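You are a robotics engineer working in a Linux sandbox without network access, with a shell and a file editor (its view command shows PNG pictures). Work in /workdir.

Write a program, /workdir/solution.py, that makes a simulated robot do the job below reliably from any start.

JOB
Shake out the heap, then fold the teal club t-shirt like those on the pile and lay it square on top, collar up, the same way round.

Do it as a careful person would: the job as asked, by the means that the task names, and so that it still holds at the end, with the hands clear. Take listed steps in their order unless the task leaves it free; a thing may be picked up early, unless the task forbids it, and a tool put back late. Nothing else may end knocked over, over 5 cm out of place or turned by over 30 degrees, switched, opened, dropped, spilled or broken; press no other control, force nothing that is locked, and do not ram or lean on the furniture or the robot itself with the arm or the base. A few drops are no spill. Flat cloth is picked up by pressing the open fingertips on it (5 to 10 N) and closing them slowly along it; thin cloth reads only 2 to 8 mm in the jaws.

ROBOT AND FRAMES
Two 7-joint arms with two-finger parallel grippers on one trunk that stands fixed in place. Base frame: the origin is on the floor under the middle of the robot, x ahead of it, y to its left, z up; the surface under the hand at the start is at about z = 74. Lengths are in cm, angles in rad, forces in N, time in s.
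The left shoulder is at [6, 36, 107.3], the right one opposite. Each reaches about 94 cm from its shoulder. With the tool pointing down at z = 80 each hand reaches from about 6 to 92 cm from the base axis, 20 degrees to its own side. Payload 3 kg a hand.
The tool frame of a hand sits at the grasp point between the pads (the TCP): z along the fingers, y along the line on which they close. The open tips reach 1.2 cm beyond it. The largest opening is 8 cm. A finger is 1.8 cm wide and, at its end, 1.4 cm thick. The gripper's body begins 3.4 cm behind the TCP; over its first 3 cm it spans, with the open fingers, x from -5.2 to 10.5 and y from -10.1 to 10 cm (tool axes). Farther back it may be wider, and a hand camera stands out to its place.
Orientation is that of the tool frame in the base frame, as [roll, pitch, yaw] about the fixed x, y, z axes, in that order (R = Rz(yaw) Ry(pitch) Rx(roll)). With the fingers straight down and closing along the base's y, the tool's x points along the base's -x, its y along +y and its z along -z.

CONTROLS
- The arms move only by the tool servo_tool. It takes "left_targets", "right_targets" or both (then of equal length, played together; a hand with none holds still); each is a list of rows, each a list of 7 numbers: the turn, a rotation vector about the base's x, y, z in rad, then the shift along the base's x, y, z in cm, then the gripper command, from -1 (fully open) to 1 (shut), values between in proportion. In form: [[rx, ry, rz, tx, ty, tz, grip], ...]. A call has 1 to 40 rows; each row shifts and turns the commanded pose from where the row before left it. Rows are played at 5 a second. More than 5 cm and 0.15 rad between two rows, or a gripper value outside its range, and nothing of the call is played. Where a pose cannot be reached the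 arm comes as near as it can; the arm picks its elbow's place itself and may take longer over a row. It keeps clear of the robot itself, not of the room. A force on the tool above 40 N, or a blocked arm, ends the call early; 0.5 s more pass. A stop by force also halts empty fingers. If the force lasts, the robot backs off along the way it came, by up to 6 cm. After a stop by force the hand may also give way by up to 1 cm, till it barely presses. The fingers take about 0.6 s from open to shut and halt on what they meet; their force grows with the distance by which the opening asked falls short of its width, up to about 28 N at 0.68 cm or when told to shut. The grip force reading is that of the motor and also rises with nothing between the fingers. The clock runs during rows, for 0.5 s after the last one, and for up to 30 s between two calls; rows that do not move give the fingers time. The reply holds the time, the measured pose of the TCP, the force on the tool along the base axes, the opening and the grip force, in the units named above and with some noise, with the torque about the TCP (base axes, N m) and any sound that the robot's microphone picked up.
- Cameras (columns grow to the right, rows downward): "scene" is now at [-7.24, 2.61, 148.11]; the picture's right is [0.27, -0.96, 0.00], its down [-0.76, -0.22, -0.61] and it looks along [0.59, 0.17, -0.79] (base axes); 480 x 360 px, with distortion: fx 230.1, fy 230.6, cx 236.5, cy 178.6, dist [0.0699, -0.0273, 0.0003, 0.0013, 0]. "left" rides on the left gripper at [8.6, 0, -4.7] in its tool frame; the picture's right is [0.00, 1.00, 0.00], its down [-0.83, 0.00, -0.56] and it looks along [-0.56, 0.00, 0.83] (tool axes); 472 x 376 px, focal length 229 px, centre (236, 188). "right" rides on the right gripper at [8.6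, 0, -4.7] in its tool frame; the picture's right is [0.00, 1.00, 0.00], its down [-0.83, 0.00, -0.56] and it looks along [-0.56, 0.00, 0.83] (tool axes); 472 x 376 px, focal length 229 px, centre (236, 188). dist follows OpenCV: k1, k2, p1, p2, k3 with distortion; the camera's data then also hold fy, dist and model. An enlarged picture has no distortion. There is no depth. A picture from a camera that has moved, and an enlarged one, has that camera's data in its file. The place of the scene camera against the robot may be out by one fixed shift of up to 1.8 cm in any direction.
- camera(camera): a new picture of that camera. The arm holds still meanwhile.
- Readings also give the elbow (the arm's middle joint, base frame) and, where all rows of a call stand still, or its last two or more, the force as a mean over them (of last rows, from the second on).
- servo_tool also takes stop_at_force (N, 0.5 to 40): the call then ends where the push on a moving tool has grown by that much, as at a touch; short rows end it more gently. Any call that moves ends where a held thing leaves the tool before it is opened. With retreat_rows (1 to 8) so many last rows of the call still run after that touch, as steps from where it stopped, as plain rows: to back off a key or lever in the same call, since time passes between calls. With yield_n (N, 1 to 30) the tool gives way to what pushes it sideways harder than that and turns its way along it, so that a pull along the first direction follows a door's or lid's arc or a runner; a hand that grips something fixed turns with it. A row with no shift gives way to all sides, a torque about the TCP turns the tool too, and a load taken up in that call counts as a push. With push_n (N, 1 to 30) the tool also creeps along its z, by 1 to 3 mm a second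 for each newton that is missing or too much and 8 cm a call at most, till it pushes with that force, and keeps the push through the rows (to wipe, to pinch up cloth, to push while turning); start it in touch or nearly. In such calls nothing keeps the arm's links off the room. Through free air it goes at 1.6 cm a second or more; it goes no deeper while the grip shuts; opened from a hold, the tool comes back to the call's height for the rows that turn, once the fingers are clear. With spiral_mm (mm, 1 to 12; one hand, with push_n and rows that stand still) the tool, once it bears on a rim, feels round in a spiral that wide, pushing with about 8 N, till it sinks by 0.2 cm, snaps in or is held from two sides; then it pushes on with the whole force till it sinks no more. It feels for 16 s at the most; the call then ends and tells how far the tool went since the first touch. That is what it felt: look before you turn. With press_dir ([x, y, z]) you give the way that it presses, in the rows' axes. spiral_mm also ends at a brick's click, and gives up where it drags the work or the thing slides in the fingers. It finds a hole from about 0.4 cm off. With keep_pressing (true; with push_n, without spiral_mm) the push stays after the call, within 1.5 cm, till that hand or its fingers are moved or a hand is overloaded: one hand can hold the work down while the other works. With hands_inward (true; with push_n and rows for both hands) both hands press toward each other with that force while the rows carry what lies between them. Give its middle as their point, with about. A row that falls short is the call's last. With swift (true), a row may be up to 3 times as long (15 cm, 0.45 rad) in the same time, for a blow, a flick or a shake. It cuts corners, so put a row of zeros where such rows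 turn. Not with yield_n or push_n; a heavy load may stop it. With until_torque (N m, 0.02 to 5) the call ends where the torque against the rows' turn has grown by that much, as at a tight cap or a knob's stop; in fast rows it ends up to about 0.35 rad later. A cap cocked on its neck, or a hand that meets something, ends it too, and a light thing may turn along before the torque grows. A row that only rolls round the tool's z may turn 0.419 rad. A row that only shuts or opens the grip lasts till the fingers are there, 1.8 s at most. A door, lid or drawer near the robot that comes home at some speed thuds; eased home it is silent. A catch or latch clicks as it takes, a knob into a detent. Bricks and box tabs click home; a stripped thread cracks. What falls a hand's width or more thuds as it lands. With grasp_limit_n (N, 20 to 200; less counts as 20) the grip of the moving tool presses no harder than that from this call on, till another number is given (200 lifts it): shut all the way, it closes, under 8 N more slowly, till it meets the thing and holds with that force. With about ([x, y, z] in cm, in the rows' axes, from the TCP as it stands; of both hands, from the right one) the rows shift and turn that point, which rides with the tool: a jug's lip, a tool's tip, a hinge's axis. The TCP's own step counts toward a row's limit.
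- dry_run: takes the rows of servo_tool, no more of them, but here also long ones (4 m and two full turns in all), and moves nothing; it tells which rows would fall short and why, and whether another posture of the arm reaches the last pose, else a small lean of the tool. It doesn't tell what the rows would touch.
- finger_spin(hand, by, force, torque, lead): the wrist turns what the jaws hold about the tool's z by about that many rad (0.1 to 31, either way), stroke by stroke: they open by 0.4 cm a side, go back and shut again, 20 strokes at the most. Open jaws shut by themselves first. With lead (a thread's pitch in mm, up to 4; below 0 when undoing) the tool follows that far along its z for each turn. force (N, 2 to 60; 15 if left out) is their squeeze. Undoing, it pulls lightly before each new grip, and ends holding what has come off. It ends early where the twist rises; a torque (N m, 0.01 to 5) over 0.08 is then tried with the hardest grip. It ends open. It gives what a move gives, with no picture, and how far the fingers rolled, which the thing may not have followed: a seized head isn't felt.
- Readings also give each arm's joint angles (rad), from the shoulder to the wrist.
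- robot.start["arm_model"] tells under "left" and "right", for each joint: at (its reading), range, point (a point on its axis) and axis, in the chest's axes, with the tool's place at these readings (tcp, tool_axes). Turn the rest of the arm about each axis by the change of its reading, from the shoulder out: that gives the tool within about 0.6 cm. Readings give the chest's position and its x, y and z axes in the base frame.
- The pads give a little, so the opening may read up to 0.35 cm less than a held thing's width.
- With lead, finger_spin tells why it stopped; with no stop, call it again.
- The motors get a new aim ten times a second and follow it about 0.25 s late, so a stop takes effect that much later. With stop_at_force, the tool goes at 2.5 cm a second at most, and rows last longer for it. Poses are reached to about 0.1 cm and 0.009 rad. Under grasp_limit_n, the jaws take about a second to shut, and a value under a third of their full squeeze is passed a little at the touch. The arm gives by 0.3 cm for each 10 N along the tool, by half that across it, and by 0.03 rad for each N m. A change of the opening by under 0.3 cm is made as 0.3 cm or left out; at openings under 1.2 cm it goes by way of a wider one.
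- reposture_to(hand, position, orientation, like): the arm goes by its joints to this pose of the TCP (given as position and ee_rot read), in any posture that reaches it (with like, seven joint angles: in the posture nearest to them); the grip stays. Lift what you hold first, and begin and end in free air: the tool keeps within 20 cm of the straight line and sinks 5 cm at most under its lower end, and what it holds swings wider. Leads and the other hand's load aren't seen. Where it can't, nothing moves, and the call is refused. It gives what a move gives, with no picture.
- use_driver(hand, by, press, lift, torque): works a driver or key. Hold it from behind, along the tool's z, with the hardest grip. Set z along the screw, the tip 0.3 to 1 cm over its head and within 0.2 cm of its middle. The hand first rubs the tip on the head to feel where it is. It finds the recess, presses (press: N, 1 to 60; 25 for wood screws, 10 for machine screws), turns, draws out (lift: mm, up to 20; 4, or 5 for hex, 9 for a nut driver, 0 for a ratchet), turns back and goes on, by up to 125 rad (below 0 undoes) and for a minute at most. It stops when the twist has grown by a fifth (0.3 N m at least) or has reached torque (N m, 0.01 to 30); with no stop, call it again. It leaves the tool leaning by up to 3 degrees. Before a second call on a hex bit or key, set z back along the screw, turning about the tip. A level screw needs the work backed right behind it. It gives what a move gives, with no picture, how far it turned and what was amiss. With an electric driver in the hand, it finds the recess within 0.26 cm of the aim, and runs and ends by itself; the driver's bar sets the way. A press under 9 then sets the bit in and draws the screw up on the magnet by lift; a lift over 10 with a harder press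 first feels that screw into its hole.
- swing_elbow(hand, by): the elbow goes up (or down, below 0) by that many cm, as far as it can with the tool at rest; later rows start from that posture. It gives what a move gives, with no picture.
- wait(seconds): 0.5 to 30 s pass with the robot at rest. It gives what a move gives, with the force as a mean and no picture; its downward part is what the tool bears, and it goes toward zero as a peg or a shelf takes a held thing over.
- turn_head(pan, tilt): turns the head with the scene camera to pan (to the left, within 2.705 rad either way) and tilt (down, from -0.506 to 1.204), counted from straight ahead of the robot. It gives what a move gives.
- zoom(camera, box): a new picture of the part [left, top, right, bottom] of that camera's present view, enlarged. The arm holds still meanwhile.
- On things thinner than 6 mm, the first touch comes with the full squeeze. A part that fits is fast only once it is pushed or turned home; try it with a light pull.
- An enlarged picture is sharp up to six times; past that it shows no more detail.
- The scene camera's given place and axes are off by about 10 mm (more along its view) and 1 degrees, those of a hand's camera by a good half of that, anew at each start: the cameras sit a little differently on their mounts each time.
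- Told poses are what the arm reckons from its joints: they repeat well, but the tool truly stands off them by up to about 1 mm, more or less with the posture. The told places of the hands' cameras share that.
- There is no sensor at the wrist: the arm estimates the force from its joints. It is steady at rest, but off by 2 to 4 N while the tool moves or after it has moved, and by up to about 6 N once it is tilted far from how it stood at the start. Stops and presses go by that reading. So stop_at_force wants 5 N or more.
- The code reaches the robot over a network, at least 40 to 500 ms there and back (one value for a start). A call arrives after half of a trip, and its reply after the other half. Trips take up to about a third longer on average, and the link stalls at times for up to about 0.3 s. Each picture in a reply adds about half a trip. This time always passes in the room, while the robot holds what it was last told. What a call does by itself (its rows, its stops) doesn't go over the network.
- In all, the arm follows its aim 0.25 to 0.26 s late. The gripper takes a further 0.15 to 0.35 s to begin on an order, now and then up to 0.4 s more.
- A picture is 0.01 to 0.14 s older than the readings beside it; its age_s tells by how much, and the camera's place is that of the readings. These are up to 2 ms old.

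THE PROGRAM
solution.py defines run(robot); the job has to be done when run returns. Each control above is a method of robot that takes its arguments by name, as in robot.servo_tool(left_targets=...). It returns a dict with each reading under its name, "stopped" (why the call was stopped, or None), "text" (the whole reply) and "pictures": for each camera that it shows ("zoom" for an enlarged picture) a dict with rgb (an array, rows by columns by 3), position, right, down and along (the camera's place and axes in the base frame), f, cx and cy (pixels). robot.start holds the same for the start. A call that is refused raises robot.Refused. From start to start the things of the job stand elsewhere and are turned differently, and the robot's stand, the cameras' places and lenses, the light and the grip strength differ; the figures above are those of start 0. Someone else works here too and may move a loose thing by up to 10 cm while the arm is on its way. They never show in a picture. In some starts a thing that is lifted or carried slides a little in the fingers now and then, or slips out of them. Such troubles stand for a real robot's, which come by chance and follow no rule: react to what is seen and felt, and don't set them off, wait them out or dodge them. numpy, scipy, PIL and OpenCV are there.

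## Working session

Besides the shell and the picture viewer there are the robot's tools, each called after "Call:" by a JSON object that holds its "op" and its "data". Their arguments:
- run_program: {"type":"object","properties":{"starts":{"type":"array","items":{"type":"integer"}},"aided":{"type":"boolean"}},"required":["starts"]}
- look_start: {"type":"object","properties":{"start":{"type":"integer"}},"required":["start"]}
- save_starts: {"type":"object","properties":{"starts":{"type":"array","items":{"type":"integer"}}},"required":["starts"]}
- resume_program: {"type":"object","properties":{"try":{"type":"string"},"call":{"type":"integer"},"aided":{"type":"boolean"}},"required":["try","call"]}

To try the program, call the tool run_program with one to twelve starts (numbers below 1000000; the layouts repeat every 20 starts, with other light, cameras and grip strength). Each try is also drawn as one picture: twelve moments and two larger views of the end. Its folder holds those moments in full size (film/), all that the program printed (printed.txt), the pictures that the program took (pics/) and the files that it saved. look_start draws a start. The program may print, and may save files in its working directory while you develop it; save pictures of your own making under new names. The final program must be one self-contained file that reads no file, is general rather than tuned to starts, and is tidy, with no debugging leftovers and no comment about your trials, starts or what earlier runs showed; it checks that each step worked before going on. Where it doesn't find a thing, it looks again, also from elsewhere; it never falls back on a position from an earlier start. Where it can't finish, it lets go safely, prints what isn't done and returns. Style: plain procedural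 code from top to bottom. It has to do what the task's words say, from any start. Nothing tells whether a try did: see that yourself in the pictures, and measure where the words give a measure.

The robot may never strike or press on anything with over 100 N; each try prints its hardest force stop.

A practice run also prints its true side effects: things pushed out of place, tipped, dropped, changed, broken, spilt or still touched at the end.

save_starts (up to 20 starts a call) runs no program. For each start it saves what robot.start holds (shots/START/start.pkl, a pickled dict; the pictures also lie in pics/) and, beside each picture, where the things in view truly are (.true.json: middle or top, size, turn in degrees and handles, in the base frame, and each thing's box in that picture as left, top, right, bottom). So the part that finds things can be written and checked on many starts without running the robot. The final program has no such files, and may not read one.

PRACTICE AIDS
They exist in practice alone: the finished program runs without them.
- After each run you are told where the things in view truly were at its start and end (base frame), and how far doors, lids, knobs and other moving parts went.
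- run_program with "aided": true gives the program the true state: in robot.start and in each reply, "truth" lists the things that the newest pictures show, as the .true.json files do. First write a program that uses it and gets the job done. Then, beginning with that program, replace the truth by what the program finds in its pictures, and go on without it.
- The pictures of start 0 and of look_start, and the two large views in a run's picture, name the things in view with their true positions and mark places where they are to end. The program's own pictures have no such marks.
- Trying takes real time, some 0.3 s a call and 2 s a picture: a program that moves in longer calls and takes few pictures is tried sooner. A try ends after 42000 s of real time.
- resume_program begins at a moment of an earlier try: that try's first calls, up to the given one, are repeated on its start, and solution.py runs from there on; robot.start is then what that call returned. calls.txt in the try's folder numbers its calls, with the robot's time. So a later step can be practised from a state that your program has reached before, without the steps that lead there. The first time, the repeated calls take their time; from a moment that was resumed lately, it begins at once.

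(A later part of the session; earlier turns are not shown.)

View /workdir/m0.png

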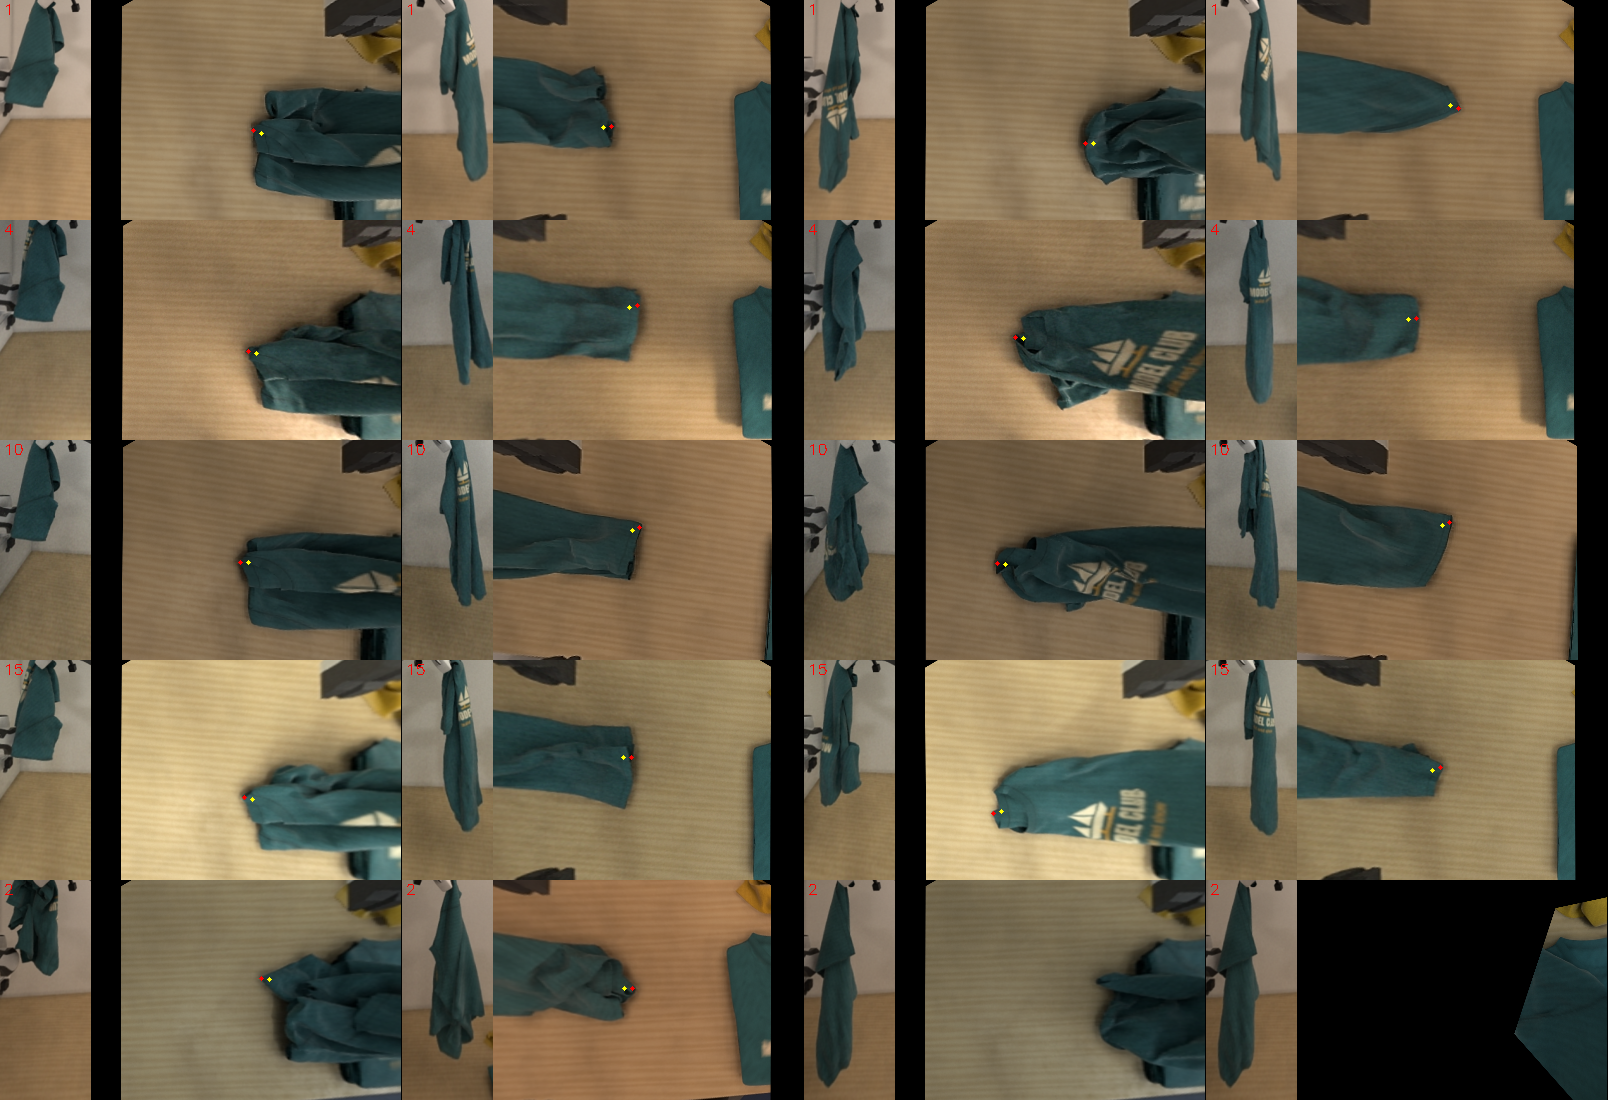

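```bash
cd /workdir && ls . dev runs && wc -l dev/sol.py && cat dev/sol.py
```

```text
.:
dev
m0.png
m1.png
pics
runs
shots
solution.py
start0

dev:
__pycache__
build.sh
geo.py
kin.py
lib.py
mont.py
sol.py
t1.py
t2.py
t3.py
t4.py
t5.py
t6.py
tail.py

runs:
002_start1
003_start0
004_start0
004_start9
005_start0
005_start1
005_start2
005_start3
006_start0
006_start9
007_start13
007_start14
007_start17
007_start19
007_start3
007_start7
007_start8
007_start9
008_start0
008_start1
008_start10
008_start11
008_start12
008_start15
008_start16
008_start18
008_start2
008_start4
008_start5
008_start6
506 dev/sol.py
"""Shake out a heaped t-shirt, fold it like those on the pile and lay it on top.

Lengths are in cm and angles in degrees. A hand's way point is
(x, y, z, yaw, lean toward +x, lean toward +y) in the base frame.
"""
import cv2
import numpy as np
from scipy.spatial.transform import Rotation

TABLE_Z = 74.0
HANDS = ("left", "right")
OTHER = {"left": "right", "right": "left"}
SIDE = {"left": 1, "right": -1}
INWARD = {"left": -90, "right": 90}     # yaw at which a hand's camera faces the other hand
OPEN, HALF_OPEN, SHUT = -1.0, 0.0, 1.0
LOOKOUT = {"left": (50, 18, 120, 0, -25, 0), "right": (48, -30, 118, 0, -20, 0)}
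WALL_GAP = 8.0                          # the nearest that a hand comes to the table's left edge

SCALE = 4                               # pixels per cm in a plan view
PLAN = np.stack(np.meshgrid(110 - (np.arange(100 * SCALE) + 0.5) / SCALE,
                            70 - (np.arange(140 * SCALE) + 0.5) / SCALE, indexing="ij"), -1)

now = {}        # the latest readings
jaws = {}       # the latest grip command of each hand
table = {}      # its near left corner, its yaw, and its axes "ahead" and "left"
pile = {}       # centre, yaw, axes, size and height of the top shirt of the pile


class Lost(Exception):
    """A step did not work: the shirt has to be looked at anew."""


# ---------------------------------------------------------------- geometry

def heading(degrees):
    return np.array([np.cos(np.radians(degrees)), np.sin(np.radians(degrees))])


def bearing(vector):
    return np.degrees(np.arctan2(vector[1], vector[0]))


def unit(vector):
    return vector / np.linalg.norm(vector)


def on_table(ahead, left):
    """Base x, y of a place given from the table's near left corner."""
    return table["corner"] + ahead * table["ahead"] + left * table["left"]


def table_coordinates(points):
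    return (points - table["corner"]) @ np.array([table["ahead"], table["left"]]).T


# ---------------------------------------------------------------- moving

def act(control, **arguments):
    reply = control(**arguments)
    now.update(reply)
    return reply


def position(hand):
    return np.array(now[hand + "_position"], float)


def holds(hand):
    return jaws[hand] == SHUT and now[hand + "_width"] > 0.06


def orientation(yaw, lean_x, lean_y):
    lean = Rotation.from_rotvec([lean_y, -lean_x, 0], degrees=True)
    return lean * Rotation.from_euler("xyz", [180, 0, 180 + yaw], degrees=True)


def carrying(hand, x, y, z, yaw=None):
    """A way point with the tool leaning outward as far as height and reach call for."""
    out = np.array([x - 6, y - 36 * SIDE[hand]])
    lean = np.clip((z - 110) * 1.2, 0, 70) + np.clip((np.linalg.norm(out) - 65) * 1.2, 0, 25)
    return (x, y, z, INWARD[hand] if yaw is None else yaw, *(lean * unit(out)))


def play(robot, rows, **options):
    """Play the rows of one or both hands; tell why they stopped early, if they did."""
    for first in range(0, len(next(iter(rows.values()))), 40):
        targets = {hand + "_targets": part[first:first + 40] for hand, part in rows.items()}
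        stopped = act(robot.servo_tool, **targets, **options)["stopped"]
        if stopped:
            return stopped
    return None


def move(robot, paths, step=9.0, **options):
    """Lead the hands together through their way points, at most `step` cm a row.

    A seventh number in a way point is a new grip command. A way point that is given
    twice makes a row at rest.
    """
    swift = step > 5
    poses = {hand: (position(hand), Rotation.from_euler("xyz", now[hand + "_ee_rot"]))
             for hand in paths}
    rows = {hand: [] for hand in paths}
    for index in range(max(map(len, paths.values()))):
        changes, count = {}, 1
        for hand, path in paths.items():
            point = path[min(index, len(path) - 1)]
            goal = np.array(point[:3], float), orientation(*point[3:6])
            turn, shift = (goal[1] * poses[hand][1].inv()).as_rotvec(), goal[0] - poses[hand][0]
            count = max(count, np.linalg.norm(shift) / step,
                        np.linalg.norm(turn) / (0.3 if swift else 0.14))
            changes[hand], poses[hand] = np.r_[turn, shift], goal
            if len(point) > 6:
                jaws[hand] = point[6]
        count = int(np.ceil(count))
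        for hand, change in changes.items():
            rows[hand] += [[*(change / count).tolist(), float(jaws[hand])]] * count
    return play(robot, rows, **options, **({"swift": True} if swift else {}))


def shake(robot, hands):
    strokes = [-10, 0, 10, 0] * 2
    play(robot, {hand: [[0, 0, 0, 0, 0, z, jaws[hand]] for z in strokes] for hand in hands},
         swift=True)


def let_go(robot, hands, grip=HALF_OPEN):
    jaws.update({hand: grip for hand in hands})
    play(robot, {hand: [[0, 0, 0, 0, 0, 0, grip]] for hand in hands})


def pinch(robot, places, grip=HALF_OPEN, height=TABLE_Z):
    """Press the open fingertips on the cloth at (x, y, yaw, lean x, lean y) and close them."""
    paths = {}
    for hand, (x, y, *angles) in places.items():
        paths[hand] = []
        for above in (9, 9, 5, 2.3):
            tip = np.array([x, y, height + 1.2])
            back = orientation(*angles).apply([0, 0, 1.2 - above])
            paths[hand].append((*(tip + back), *angles, grip))
    move(robot, paths)
    closing = [grip] * 3 + np.linspace(grip, SHUT, 6)[1:].tolist()
    jaws.update({hand: SHUT for hand in places})
    play(robot, {hand: [[0, 0, 0, 0, 0, 0, g] for g in closing] for hand in places}, push_n=7)
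    note('pinch', {h[0]: (position(h).round(1).tolist(), now[h + '_width']) for h in places})  #D
    return all(holds(hand) for hand in places)


# ---------------------------------------------------------------- seeing

def photo(robot, camera):
    return act(robot.camera, camera=camera)["pictures"][camera]


def sample(picture, points):
    """The picture's colours at an array of 3-D points, and which of them are in view."""
    rays = points - np.asarray(picture["position"])
    depth = np.maximum(rays @ np.asarray(picture["along"]), 1e-3)
    u, v = rays @ np.asarray(picture["right"]) / depth, rays @ np.asarray(picture["down"]) / depth
    if picture.get("dist") is not None:
        square = np.minimum(u * u + v * v, 2.5)
        stretch = 1 + picture["dist"][0] * square + picture["dist"][1] * square ** 2
        u, v = u * stretch, v * stretch
    u = (picture["f"] * u + picture["cx"]).astype(np.float32)
    v = (picture.get("fy", picture["f"]) * v + picture["cy"]).astype(np.float32)
    rgb = np.asarray(picture["rgb"], np.float32)
    seen = (u > 0) & (u < rgb.shape[1] - 1) & (v > 0) & (v < rgb.shape[0] - 1)
    return cv2.remap(rgb, u, v, cv2.INTER_LINEAR), seen


def at_height(points, z):
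    return np.concatenate([points, np.full_like(points[..., :1], z)], -1)


def plan_view(picture, z=TABLE_Z + 0.5):
    """The picture redrawn as seen from straight above, true to scale at height z."""
    return sample(picture, at_height(PLAN, z))[0]


def to_pixels(points):
    return ((np.array([110, 70]) - points) * SCALE - 0.5)[..., ::-1]


def polygon_mask(points):
    corners = np.round(to_pixels(np.asarray(points)) * 8).astype(np.int32)
    return cv2.fillPoly(np.zeros(PLAN.shape[:2], np.uint8), [corners], 1, shift=3)


def morph(mask, operation, size):
    pixels = int(size * SCALE) | 1
    disc = cv2.getStructuringElement(cv2.MORPH_ELLIPSE, (pixels, pixels))
    return cv2.morphologyEx(mask.astype(np.uint8), operation, disc)


def teal(rgb):
    red, green, blue = cv2.GaussianBlur(rgb, (0, 0), 0.8).transpose(2, 0, 1)
    return ((green - red) / (green + red + 10) > 0.07) & ((blue - green) / (green + blue + 10) < 0.08)


def blobs(mask):
    """The separate pieces of a mask with their holes filled, the largest first."""
    outlines = cv2.findContours(mask.astype(np.uint8), cv2.RETR_EXTERNAL, cv2.CHAIN_APPROX_NONE)[0]
    outlines = sorted(outlines, key=cv2.contourArea, reverse=True)
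    return [cv2.drawContours(np.zeros(mask.shape, np.uint8), [outline], 0, 1, -1)
            for outline in outlines if cv2.contourArea(outline) > 20 * SCALE ** 2]


def area(mask):
    return np.count_nonzero(mask) / SCALE ** 2


def printed(rgb, mask):
    """The light print inside the outline of a shirt."""
    inside = morph(mask, cv2.MORPH_ERODE, 2) > 0
    return inside & ~teal(rgb) & (rgb[..., 0] > np.median(rgb[..., 0][mask > 0]) + 25)


def find_table(pictures):
    """Find the near and the left edge of the table top, which is warmer in colour than the room."""
    ahead, left = np.arange(5, 90, 0.5), np.arange(-50, 80, 0.5)
    best = -np.inf
    for yaw in np.arange(-15, 15.1, 0.5):
        points = ahead[:, None, None] * heading(yaw) + left[None, :, None] * heading(yaw + 90)
        near = side = 0
        for picture in pictures:
            rgb, seen = sample(picture, at_height(points, TABLE_Z))
            warm = (rgb[..., 0] - rgb[..., 2]) / (rgb[..., 0] + rgb[..., 2] + 30)
            warm[~seen | teal(rgb)] = np.nan
            near = near + np.nansum(np.clip(warm[3:] - warm[:-3], -0.1, 0.15)[:70], 1)
            side = side + np.nansum(np.clip(warm[:, :-3] - warm[:, 3:], -0.05, 0.1), 0)
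        near = np.convolve(near, [1, 2, 1], "same")
        side = np.convolve(side * (left[:-3] > 30), [1, 2, 1], "same")
        if near.max() + side.max() > best:
            best = near.max() + side.max()
            table.update(yaw=yaw, ahead=heading(yaw), left=heading(yaw + 90))
            table["corner"] = ((ahead[near.argmax()] + 0.75) * heading(yaw)
                               + (left[side.argmax()] + 0.75) * heading(yaw + 90))
    table["mask"] = polygon_mask([on_table(a, b) for a, b in ((0, 0), (78, 0), (78, -118), (0, -118))])


def rectangle(mask):
    """The smallest rectangle round a mask: centre, two axes and its size along them."""
    centre, size, angle = cv2.minAreaRect(PLAN[mask > 0].astype(np.float32))
    return np.array(centre), np.array([heading(angle), heading(angle + 90)]), np.array(size)


def find_pile(picture, z):
    """Find the top shirt of the pile: a teal rectangle with the print toward its folded end."""
    rgb = plan_view(picture, z)
    solid = sum(blobs(teal(rgb)), np.zeros(PLAN.shape[:2], np.uint8))
    for core in blobs(morph(solid, cv2.MORPH_OPEN, 12)):
        mask = morph(solid & morph(core, cv2.MORPH_DILATE, 6), cv2.MORPH_OPEN, 1)
        centre, axes, size = rectangle(mask)
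        motif = printed(rgb, mask)
        if area(mask) > max(500, 0.85 * size.prod()) and area(motif) > 30:
            ahead = axes[size.argmax()]
            ahead = ahead * np.sign((centre - PLAN[motif].mean(0)) @ ahead)
            yaw = bearing(ahead)
            pile.update(centre=centre, yaw=yaw, ahead=ahead, left=heading(yaw + 90), z=z,
                        length=size.max(), width=size.min())
            return True
    return False


def pile_corners(margin):
    along, across = pile["length"] / 2 + margin, pile["width"] / 2 + margin
    return np.array([pile["centre"] + i * along * pile["ahead"] + j * across * pile["left"]
                     for i, j in ((1, 1), (1, -1), (-1, -1), (-1, 1))])


def pile_height(first, second):
    """The height at which two pictures of the pile from different places agree."""
    points = PLAN[polygon_mask(pile_corners(-2)) > 0][None, ::3]
    heights = np.arange(TABLE_Z, TABLE_Z + 16, 0.2)
    agreement = [np.corrcoef([sample(picture, at_height(points, z))[0][0, :, 0]
                              for picture in (first, second)])[0, 1] for z in heights]
    return heights[np.argmax(agreement)]


def find_shirt(picture, z=TABLE_Z + 0.5):
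    """The plan view and the outline of the shirt where it lies on the table beside the pile."""
    rgb, eye, corners = plan_view(picture, z), np.asarray(picture["position"]), pile_corners(1.5)
    shadow = [eye[:2] + (corners - eye[:2]) * (eye[2] - z) / (eye[2] - level)
              for level in (TABLE_Z, pile["z"])]
    hidden = polygon_mask(cv2.convexHull(np.vstack(shadow).astype(np.float32))[:, 0])
    mask = morph(teal(rgb) & (table["mask"] > 0) & (hidden == 0), cv2.MORPH_OPEN, 0.7)
    pieces = blobs(morph(mask, cv2.MORPH_CLOSE, 1))
    if not pieces:
        raise Lost("the shirt is not in sight")
    return rgb, pieces[0]


def hanging_outline(picture, start, end):
    """The teal outline on the upright plane between two places; its rows run down from there."""
    along = np.arange(0, np.linalg.norm(end[:2] - start[:2]), 1 / SCALE)
    line = at_height(start[:2] + along[:, None] * unit(end[:2] - start[:2]), start[2])
    drop = np.arange(0, start[2] - TABLE_Z, 1 / SCALE)
    rgb = sample(picture, line[None] - drop[:, None, None] * np.array([0, 0, 1]))[0]
    show('hang', rgb)  #D
    pieces = blobs(morph(teal(rgb), cv2.MORPH_CLOSE, 1.5))
    if not pieces:
        raise Lost("nothing hangs from the hand")
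    return min(pieces[:2], key=lambda piece: np.nonzero(piece)[0].mean())


# ---------------------------------------------------------------- steps

def survey(robot):
    """Measure the table and the pile with the hand cameras."""
    move(robot, {"left": [(*LOOKOUT["left"], OPEN)], "right": [(*LOOKOUT["right"], OPEN)]})
    pictures = [photo(robot, hand) for hand in HANDS]
    find_table(pictures)
    if not find_pile(pictures[1], TABLE_Z + 4):
        raise Lost("no pile")
    views = []
    for offset in (-10, 10):
        move(robot, {"right": [(*(pile["centre"] + [2, offset]), 114, 0, -20, 0)]})
        views.append(photo(robot, "right"))
    find_pile(views[1], pile_height(*views))
    note('table', table['corner'].round(1), table['yaw'], 'pile', {k: np.round(v, 1).tolist() for k, v in pile.items() if k not in ('ahead', 'left')})  #D
    act(robot.turn_head, pan=0.1, tilt=0.5)


def overview(robot, z=TABLE_Z + 0.5):
    move(robot, {"left": [LOOKOUT["left"]]})
    return find_shirt(photo(robot, "left"), z)


def standby(hand):
    return (55, 38 if hand == "left" else -28, 108, INWARD[hand], 0, 0)


def grab_heap(robot):
    """Take the top of the heap with the right hand."""
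    for height in (81, 78):
        rgb, mask = overview(robot, height - 1)
        x, y = PLAN.reshape(-1, 2)[cv2.distanceTransform(mask, cv2.DIST_L2, 5).argmax()]
        show('heap', rgb, (x, y))  #D
        above, down = (x, y, 96, 60, 0, 0, OPEN), (x, y, height, 60, 0, 0)
        move(robot, {"left": [standby("left")],
                     "right": [(x, y - 15, 105, 60, 0, 0), above, down, down] + [(*down, SHUT)] * 5})
        if holds("right"):
            return
        move(robot, {"right": [above, LOOKOUT["right"]]})
    raise Lost("the heap could not be gripped")


def hang(robot, hand):
    """Let the shirt hang from this hand alone, shake it, and tell how long it hangs."""
    other = OTHER[hand]
    x, y = (55, 3) if hand == "left" else (47, 15)
    top = carrying(hand, x, y, 161)
    if jaws[other] == SHUT:
        halfway = carrying(hand, 55, 10 * SIDE[hand], 112)
        beside = carrying(other, 55, 22 * SIDE[other], 114)
        move(robot, {hand: [halfway], other: [beside] + [(*beside, OPEN)] * 3}, step=8)
    move(robot, {hand: [top], other: [standby(other)]}, step=8)
    shake(robot, [hand])
    if not holds(hand):
        raise Lost("the shirt slipped from the hand")
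    outline = hanging_outline(photo(robot, "scene"), np.array([x, y + 18, 161]), np.array([x, y - 18, 161]))
    return np.nonzero(outline)[0].max() / SCALE


def trail(robot, hand, length):
    """Draw the hanging shirt's lowest part over the table, so that its tip lies straight."""
    x, y, _ = position(hand)
    z, other = TABLE_Z + length, OTHER[hand]
    start = carrying(hand, x, y, min(z + 7, 161))
    end = carrying(hand, x + 2, y + 38 if hand == "left" else y - 42, z - 19)
    closer = (52, 19 * SIDE[other] + 4, 106, INWARD[other], 0, 0, OPEN)
    move(robot, {hand: [start, end], other: [standby(other), closer]}, step=7)


def take_tip(robot, hand):
    """Pinch the end of the shirt that points to this hand's side."""
    for inset in (2.0, 3.5):
        rgb, mask = find_shirt(photo(robot, hand))
        points = PLAN[mask > 0]
        reach = points[:, 1] * SIDE[hand]
        tip = points[reach > reach.max() - 0.5].mean(0)
        inward = unit(points[np.linalg.norm(points - tip, axis=1) < 6].mean(0) - tip)
        yaw = INWARD[hand] + np.clip(bearing(inward) - INWARD[hand], -40, 40)
        x, y = tip + inset * inward
        show('tip', rgb, tip, (x, y))  #D
        if pinch(robot, {hand: (x, y, yaw, 0, 0)}, grip=-0.5):
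            photo(robot, hand)  #D
            return
        move(robot, {hand: [(x, y, 85, yaw, 0, 0, OPEN),
                            (x, y + 15 * SIDE[hand], 106, INWARD[hand], 0, 0)]})
    raise Lost("the tip of the shirt could not be pinched")


def pair(ahead, z, span, lean):
    """Way points for two hands that hold the shirt between them, the left one near the wall."""
    return {"left": (*on_table(ahead, -WALL_GAP), z, table["yaw"] - 90, lean, 25),
            "right": (*on_table(ahead, -WALL_GAP - span), z, table["yaw"] + 90, lean, 0)}


def move_pair(robot, stations, step=8):
    points = [pair(*station) for station in stations]
    move(robot, {hand: [point[hand] for point in points] for hand in HANDS}, step)
    if not all(map(holds, HANDS)):
        raise Lost("the shirt slipped from a hand")


def stretch(robot, guess):
    """Lift the shirt between both hands, draw it taut, and tell the span."""
    between = {hand: [carrying(hand, 58, 8 + 0.3 * guess * SIDE[hand], 112)] for hand in HANDS}
    high = pair(42, 138, guess - 6, 35)
    move(robot, {hand: between[hand] + [high[hand]] for hand in HANDS}, step=8)
    move(robot, {"right": [pair(42, 138, guess + 9, 35)["right"]]}, step=1, stop_at_force=5)
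    if not all(map(holds, HANDS)):
        raise Lost("the shirt slipped from a hand")
    span = np.linalg.norm(position("left") - position("right"))
    note('stretch', round(guess, 1), '->', round(span, 1), now['left_ft_force'], now['right_ft_force'])  #D
    return span - 2


def hem_is_right(robot):
    """A hem corner tapers toward the hand; at the other end, collar and shoulder hang deep."""
    left, right = position("left"), position("right")
    outline = hanging_outline(photo(robot, "scene"), left + 8 * unit(left - right) + [0, 0, 6], right + 8 * unit(right - left) + [0, 0, 6])
    depth = outline.sum(0) / SCALE
    depth = depth[depth > 1]
    end = 16 * SCALE
    note('profile', depth[::12].round().astype(int).tolist())  #D
    own = np.array(TRUTH['teal club t-shirt']['own_corners'])  #D
    d = [np.linalg.norm(own - p, axis=1).round().tolist() for p in (left, right)]  #D
    note('hem right?', depth[-end:].mean().round(1), '<', depth[:end].mean().round(1), 'true', d)  #D
    return min(d[1][:2]) < min(d[0][:2])  #D
    return depth[-end:].mean() < depth[:end].mean()


def take_diagonal(robot):
    """Go from lowest point to lowest point till the right hand has a hem corner and the left
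    hand the opposite sleeve. Tell the span between them."""
    grab_heap(robot)
    hand = "right"
    for _ in range(6):
        length = hang(robot, hand)
        note('hang', hand, length)  #D
        trail(robot, hand, length)
        hand = OTHER[hand]
        take_tip(robot, hand)
        if length < 68:
            continue
        span = stretch(robot, length)
        if span < 72:
            continue
        move_pair(robot, [(42, 138, span, 35)])
        if hem_is_right(robot):
            return span
        beside = carrying("right", 58, -15, 120)
        move(robot, {"left": [carrying("left", 58, 35, 125)], "right": [beside] + [(*beside, OPEN)] * 3}, step=8)
        move(robot, {"left": [carrying("left", 56, 36, 104), (52, 2, 77, -90, 0, 0)], "right": [standby("right")]}, step=7)
        let_go(robot, ["left"], OPEN)
        move(robot, {"left": [(52, 2, 90, -90, 0, 0), standby("left")], "right": [standby("right"), (52, -15, 106, 90, 0, 0)]})
        hand = "right"
        take_tip(robot, hand)
    raise Lost("the shirt did not hang out")


def take_shoulder(robot, span):
    """Lay the diagonal down and move the left hand from the sleeve to the shoulder over the hem corner."""
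    shake(robot, HANDS)
    move_pair(robot, [(54, 127, span, 30), (6, 85, span, -15)], step=7)
    let_go(robot, ["left"], OPEN)
    move(robot, {"left": [(*on_table(20, -15), 105, -60, -10, 15)]})
    rgb, mask = overview(robot)
    edge = PLAN[(mask > 0) & (morph(mask, cv2.MORPH_ERODE, 0.7) == 0)]
    distance = np.linalg.norm(at_height(edge, TABLE_Z) - position("right"), axis=1)
    ring = edge[abs(distance - 62) < 1]
    if not len(ring):
        raise Lost("no shoulder in sight")
    shoulder = ring[table_coordinates(ring)[:, 0].argmax()]
    points = PLAN[mask > 0]
    inward = unit(points[np.linalg.norm(points - shoulder, axis=1) < 5].mean(0) - shoulder)
    x, y = shoulder + 1.5 * inward
    show('shoulder', rgb, shoulder, (x, y), position('right')[:2])  #D
    if not pinch(robot, {"left": (x, y, np.clip((bearing(inward) + 360) % 360 - 360, -160, -60), 0, 0)}):
        raise Lost("the shoulder could not be pinched")
    photo(robot, 'left')  #D
    return stretch(robot, 62)


def lay_flat(robot, span):
    """Swing the hanging shirt out and draw it over the table toward the robot."""
    move_pair(robot, [(64, 138, span, 55), (32, 105, span, 10), (-1, 77, span, -30)], step=8)
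    let_go(robot, HANDS)
    move(robot, {hand: [pair(12, 100, span, -15)[hand], LOOKOUT[hand]] for hand in HANDS})


def run(robot):
    now.update(robot.start)
    jaws.update(left=OPEN, right=OPEN)
    survey(robot)
    span = take_diagonal(robot)
    span = take_shoulder(robot, span)
    move_pair(robot, [(42, 138, span, 35)])
    shake(robot, HANDS)
    photo(robot, 'scene')  #D
    lay_flat(robot, span)
    rgb, mask = overview(robot)
    show('flat', rgb)  #D
    photo(robot, 'right')  #D
```

```bash
cd /workdir && cat dev/tail.py dev/build.sh dev/mont.py dev/geo.py dev/kin.py
```

```text
# ---- development wrapper ----
import contextlib, time, sys, traceback, pickle
TRUTH = {}
COUNT = [0]


def note(*a):
    print(*a, file=sys.__stdout__, flush=True)
    print('  #', *a, flush=True)


def show(name, im, *pts):
    im = np.ascontiguousarray(np.clip(im, 0, 255).astype(np.uint8))
    for p, c in zip(pts, [(255, 0, 0), (255, 255, 0), (0, 0, 255), (255, 0, 255)] * 3):
        for q in np.reshape(p, (-1, 2)):
            cv2.circle(im, tuple(int(v) for v in to_pixels(q)), 2 if np.size(p) < 40 else 0, c, -1)
    cv2.imwrite(f'd{COUNT[0]:03d}_{name}.png', im[..., ::-1])


class Spy:
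    def __init__(self, robot):
        self.robot, self.start, self.Refused = robot, robot.start, robot.Refused

    def __getattr__(self, name):
        def call(**kw):
            t = time.time()
            r = getattr(self.robot, name)(**kw)
            COUNT[0] += 1
            who = '/'.join(f.name for f in traceback.extract_stack()[-6:-1] if f.name not in ('run', 'job', 'move', 'play', 'act', '<module>'))
            n = len(kw.get('left_targets') or kw.get('right_targets') or [])
            s = f"[{COUNT[0]}] {name} {who} rows {n} real {time.time()-t:.0f} t {r.get('t')} {r.get('stopped') or ''}"
            if name not in ('camera', 'zoom', 'dry_run', 'turn_head'):
                for h in ('left', 'right'):
                    s += f"\n     {h[0]} {np.round(r[h+'_position'],1)} w {r[h+'_width']} F {r[h+'_ft_force']} elb {np.round(r[h+'_elbow'])} q {np.round(r[h+'_joint angles'],2)}"
            for th in r.get('truth') or []:
                TRUTH[th['name']] = th
                if 'teal' in th['name']:
                    s += f"\n     TRUE {th['own_corners']} neck {th['neck']} open {th['lies_open']} top {th['top_z']}"
            print(s, flush=True)
            return r
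        return call


job = run


def run(robot):
    t = time.time()
    with contextlib.redirect_stdout(open('log.txt', 'w')):
        try:
            job(Spy(robot))
        except Exception:
            note(traceback.format_exc()[-700:])
        note('calls', COUNT[0], 'sim', now.get('t'), 'real', round(time.time() - t))
#!/bin/bash
cd /workdir
if [ "$1" = final ]; then grep -v '#D$' dev/sol.py > solution.py; else cat dev/sol.py dev/tail.py $1 > solution.py; fi
python3 -c "import ast;ast.parse(open('solution.py').read())" && wc -l solution.py
import sys,glob,cv2,numpy as np,os
def mont(files,cols=4,w=480,h=360,out='/workdir/m0.png',labels=None):
    ims=[]
    for i,f in enumerate(files):
        im=cv2.imread(f) if isinstance(f,str) else f.copy()
        s=min(w/im.shape[1],h/im.shape[0]); im=cv2.resize(im,None,fx=s,fy=s,interpolation=cv2.INTER_AREA if s<1 else cv2.INTER_CUBIC)
        c=np.zeros((h,w,3),np.uint8); c[:im.shape[0],:im.shape[1]]=im[:h,:w]
        t=labels[i] if labels else (f.split('/')[-3].split('_')[-1]+' '+os.path.basename(f)[:-4] if isinstance(f,str) else '')
        cv2.putText(c,t,(3,14),0,.5,(0,0,255),1); ims.append(c)
    while len(ims)%cols: ims.append(np.zeros((h,w,3),np.uint8))
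    cv2.imwrite(out,np.vstack([np.hstack(ims[i:i+cols]) for i in range(0,len(ims),cols)]))
if __name__=='__main__':
    cols,w=int(sys.argv[1]),int(sys.argv[2]); mont(sys.argv[3:],cols,w,w*3//4)
import numpy as np, cv2, pickle, json
def project(cam,P):
    P=np.asarray(P,float); d=P-np.asarray(cam['position'])
    x=d@np.asarray(cam['right']); y=d@np.asarray(cam['down']); z=d@np.asarray(cam['along'])
    z=np.where(z<1e-3,1e-3,z)
    x=x/z;y=y/z
    if cam.get('dist') is not None:
        k1,k2,p1,p2,k3=cam['dist']; r2=x*x+y*y; r2c=np.minimum(r2,2.5)
        k=1+k1*r2c+k2*r2c**2+k3*r2c**3
        x,y=x*k+2*p1*x*y+p2*(r2+2*x*x), y*k+p1*(r2+2*y*y)+2*p2*x*y
    return np.stack([cam['f']*x+cam['cx'],cam.get('fy',cam['f'])*y+cam['cy']],-1)
def ortho(cam,z=74,x0=10,x1=110,y0=-80,y1=80,s=6):
    xs=x1-(np.arange(int((x1-x0)*s))+.5)/s; ys=y1-(np.arange(int((y1-y0)*s))+.5)/s
    X,Y=np.meshgrid(xs,ys,indexing='ij')
    uv=project(cam,np.stack([X,Y,np.full_like(X,z)],-1)).astype(np.float32)
    return cv2.remap(np.ascontiguousarray(cam['rgb']),uv[...,0],uv[...,1],cv2.INTER_CUBIC)
def grid(im,x0=10,x1=110,y0=-80,y1=80,s=6):
    im=im.copy()
    for x in range(int(np.ceil(x0/10)*10),int(x1)+1,10):
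        r=int((x1-x)*s); cv2.line(im,(0,r),(12,r),(255,0,0),1); cv2.putText(im,str(x),(14,r+4),0,.4,(255,0,0),1)
        for y in range(int(np.ceil(y0/10)*10),int(y1)+1,10):
            cv2.circle(im,(int((y1-y)*s),r),1,(255,0,0),-1)
    for y in range(int(np.ceil(y0/10)*10),int(y1)+1,10):
        c=int((y1-y)*s); cv2.putText(im,str(y),(c-8,12),0,.4,(255,0,0),1)
    return im
def load(path):
    c=json.load(open(path[:-4]+'.json')); c['rgb']=cv2.imread(path)[:,:,::-1].copy(); return c
import numpy as np, pickle
from scipy.spatial.transform import Rotation as Rot
AM=pickle.load(open('/workdir/shots/0/start.pkl','rb'))['arm_model']
CH=np.array([0,0,107.3])
def rod(a,t):
    K=np.array([[0,-a[2],a[1]],[a[2],0,-a[0]],[-a[1],a[0],0]]); return np.eye(3)+np.sin(t)*K+(1-np.cos(t))*K@K
def fk(h,q):
    m=AM[h]; R=np.eye(3); t=np.zeros(3); P=[];A=[]
    for i in range(7):
        a=np.array(m['axis'][i]); a/=np.linalg.norm(a); p=np.array(m['point'][i])
        P.append(R@p+t+CH); A.append(R@a)
        Ri=rod(a,q[i]-m['at'][i]); t=t+R@(p-Ri@p); R=R@Ri
    return R@np.array(m['tcp'])+t+CH, R@np.array(m['tool_axes']).T, np.array(P), np.array(A)
def ik(h,p,R,q0,it=60):
    q=np.array(q0,float); lo,hi=np.array(AM[h]['range']).T
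    for _ in range(it):
        x,Rx,P,A=fk(h,q)
        e=np.r_[(p-x)/30,Rot.from_matrix(R@Rx.T).as_rotvec()]
        if np.linalg.norm(e)<2e-3: break
        J=np.vstack([np.cross(A,x-P).T/30,A.T])
        mid=(lo+hi)/2; u=(q-mid)/(hi-lo)*2
        g=-0.15*u**5
        Ji=J.T@np.linalg.inv(J@J.T+2e-3*np.eye(6))
        dq=Ji@e+(np.eye(7)-Ji@J)@g*min(1,np.linalg.norm(e)*10)
        q=np.clip(q+dq/max(1,np.abs(dq).max()/.3),lo,hi)
    x,Rx,P,A=fk(h,q)
    return q,np.linalg.norm(p-x),np.linalg.norm(Rot.from_matrix(R@Rx.T).as_rotvec())
DOWN=np.diag([-1.,1,-1])
def tool(az=0,el=0,roll=0):
    """el: 0 down, 90 level; az: heading of the fingers; roll about own z (deg)"""
    return rod([0,0,1],np.radians(az))@rod([0,1,0],-np.radians(el))@DOWN@rod([0,0,1],np.radians(roll))
def path(h,q,poses,n=12,verbose=True):
    for p,R in poses:
        p0,R0,_,_=fk(h,q); rv=Rot.from_matrix(R@R0.T).as_rotvec(); worst=0; ymax=-99
        for s in np.linspace(0,1,n+1)[1:]:
            q,e,er=ik(h,p0+s*(np.array(p)-p0),Rot.from_rotvec(rv*s).as_matrix()@R0,q); worst=max(worst,e+er*30)
            ymax=max(ymax,np.abs(fk(h,q)[2][:,1]).max())
        P=fk(h,q)[2]
        if verbose: print(h,np.round(p),'err %.1f end %.1f'%(worst,e+er*30),'q',np.round(q,2),'elbow',P[3].round(),'wrist',P[4].round(),'ymax',round(ymax))
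    return q
def ori(yaw,lx=0,ly=0):
    v=np.radians([ly,-lx,0.]); n=np.linalg.norm(v)
    return (rod(v/n,n) if n>0 else np.eye(3))@rod([0,0,1],np.radians(yaw))@DOWN
```

```bash
cd /workdir && python3 dev/mont.py 4 400 runs/008_start*/d*_flat.png && cp m0.png m1.png && python3 dev/mont.py 4 400 runs/008_start*/d*_shoulder.png; ls runs/008_start0 runs/008_start0/pics; cat runs/008_start0/printed.txt
```

```text
runs/008_start0:
calls.txt
d010_heap.png
d014_hang.png
d016_tip.png
d020_tip.png
d027_hang.png
d029_tip.png
d038_hang.png
d040_tip.png
d047_hang.png
d053_shoulder.png
film
film.png
log.txt
pics
printed.txt
solution.py

runs/008_start0/pics:
000_left.json
000_left.png
000_right.json
000_right.png
000_scene.json
000_scene.png
002_left.json
002_left.png
003_right.json
003_right.png
005_right.json
005_right.png
008_right.json
008_right.png
011_left.json
011_left.png
017_scene.json
017_scene.png
019_left.json
019_left.png
024_left.json
024_left.png
028_left.json
028_left.png
033_scene.json
033_scene.png
035_right.json
035_right.png
039_right.json
039_right.png
047_scene.json
047_scene.png
049_left.json
049_left.png
053_left.json
053_left.png
059_scene.json
059_scene.png
066_left.json
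066_left.png
table [20.5 55.7] 6.0 pile {'centre': [51.5, -33.5], 'yaw': 7.1, 'z': 76.6, 'length': 34.9, 'width': 27.8}
hang right 45.5
pinch {'l': ([59.4, -18.7, 91.0], 0.0)}
pinch {'l': ([54.3, -8.9, 75.4], 0.42)}
hang left 76.5
pinch {'r': ([50.6, 14.8, 75.5], 0.42)}
stretch 76.5 -> 72.9 [-0.1, -3.2, -2.9] [-0.4, 0.5, -0.6]
hang right 77.5
pinch {'l': ([49.1, 1.8, 75.4], 0.42)}
stretch 77.5 -> 80.3 [0.2, -5.2, -2.6] [-0.7, 4.6, -0.9]
profile [1, 9, 16, 20, 25, 26, 28, 32, 32, 34, 34, 35, 36, 37, 38, 38, 38, 40, 34, 17, 14, 12, 9, 7, 4]
hem right? 9.3 < 17.0 true [[55.0, 81.0, 70.0, 2.0], [44.0, 4.0, 49.0, 80.0]]
pinch {'l': ([64.2, -2.2, 105.8], 0.0)}
Traceback (most recent call last):
  File "solution.py", line 559, in run
    job(Spy(robot))
    ~~~^^^^^^^^^^^^
  File "solution.py", line 499, in run
    span = take_shoulder(robot, span)
  File "solution.py", line 482, in take_shoulder
    raise Lost("the shoulder could not be pinched")
<run_path>.Lost: the shoulder could not be pinched

calls 55 sim 106.7 real 2692
```

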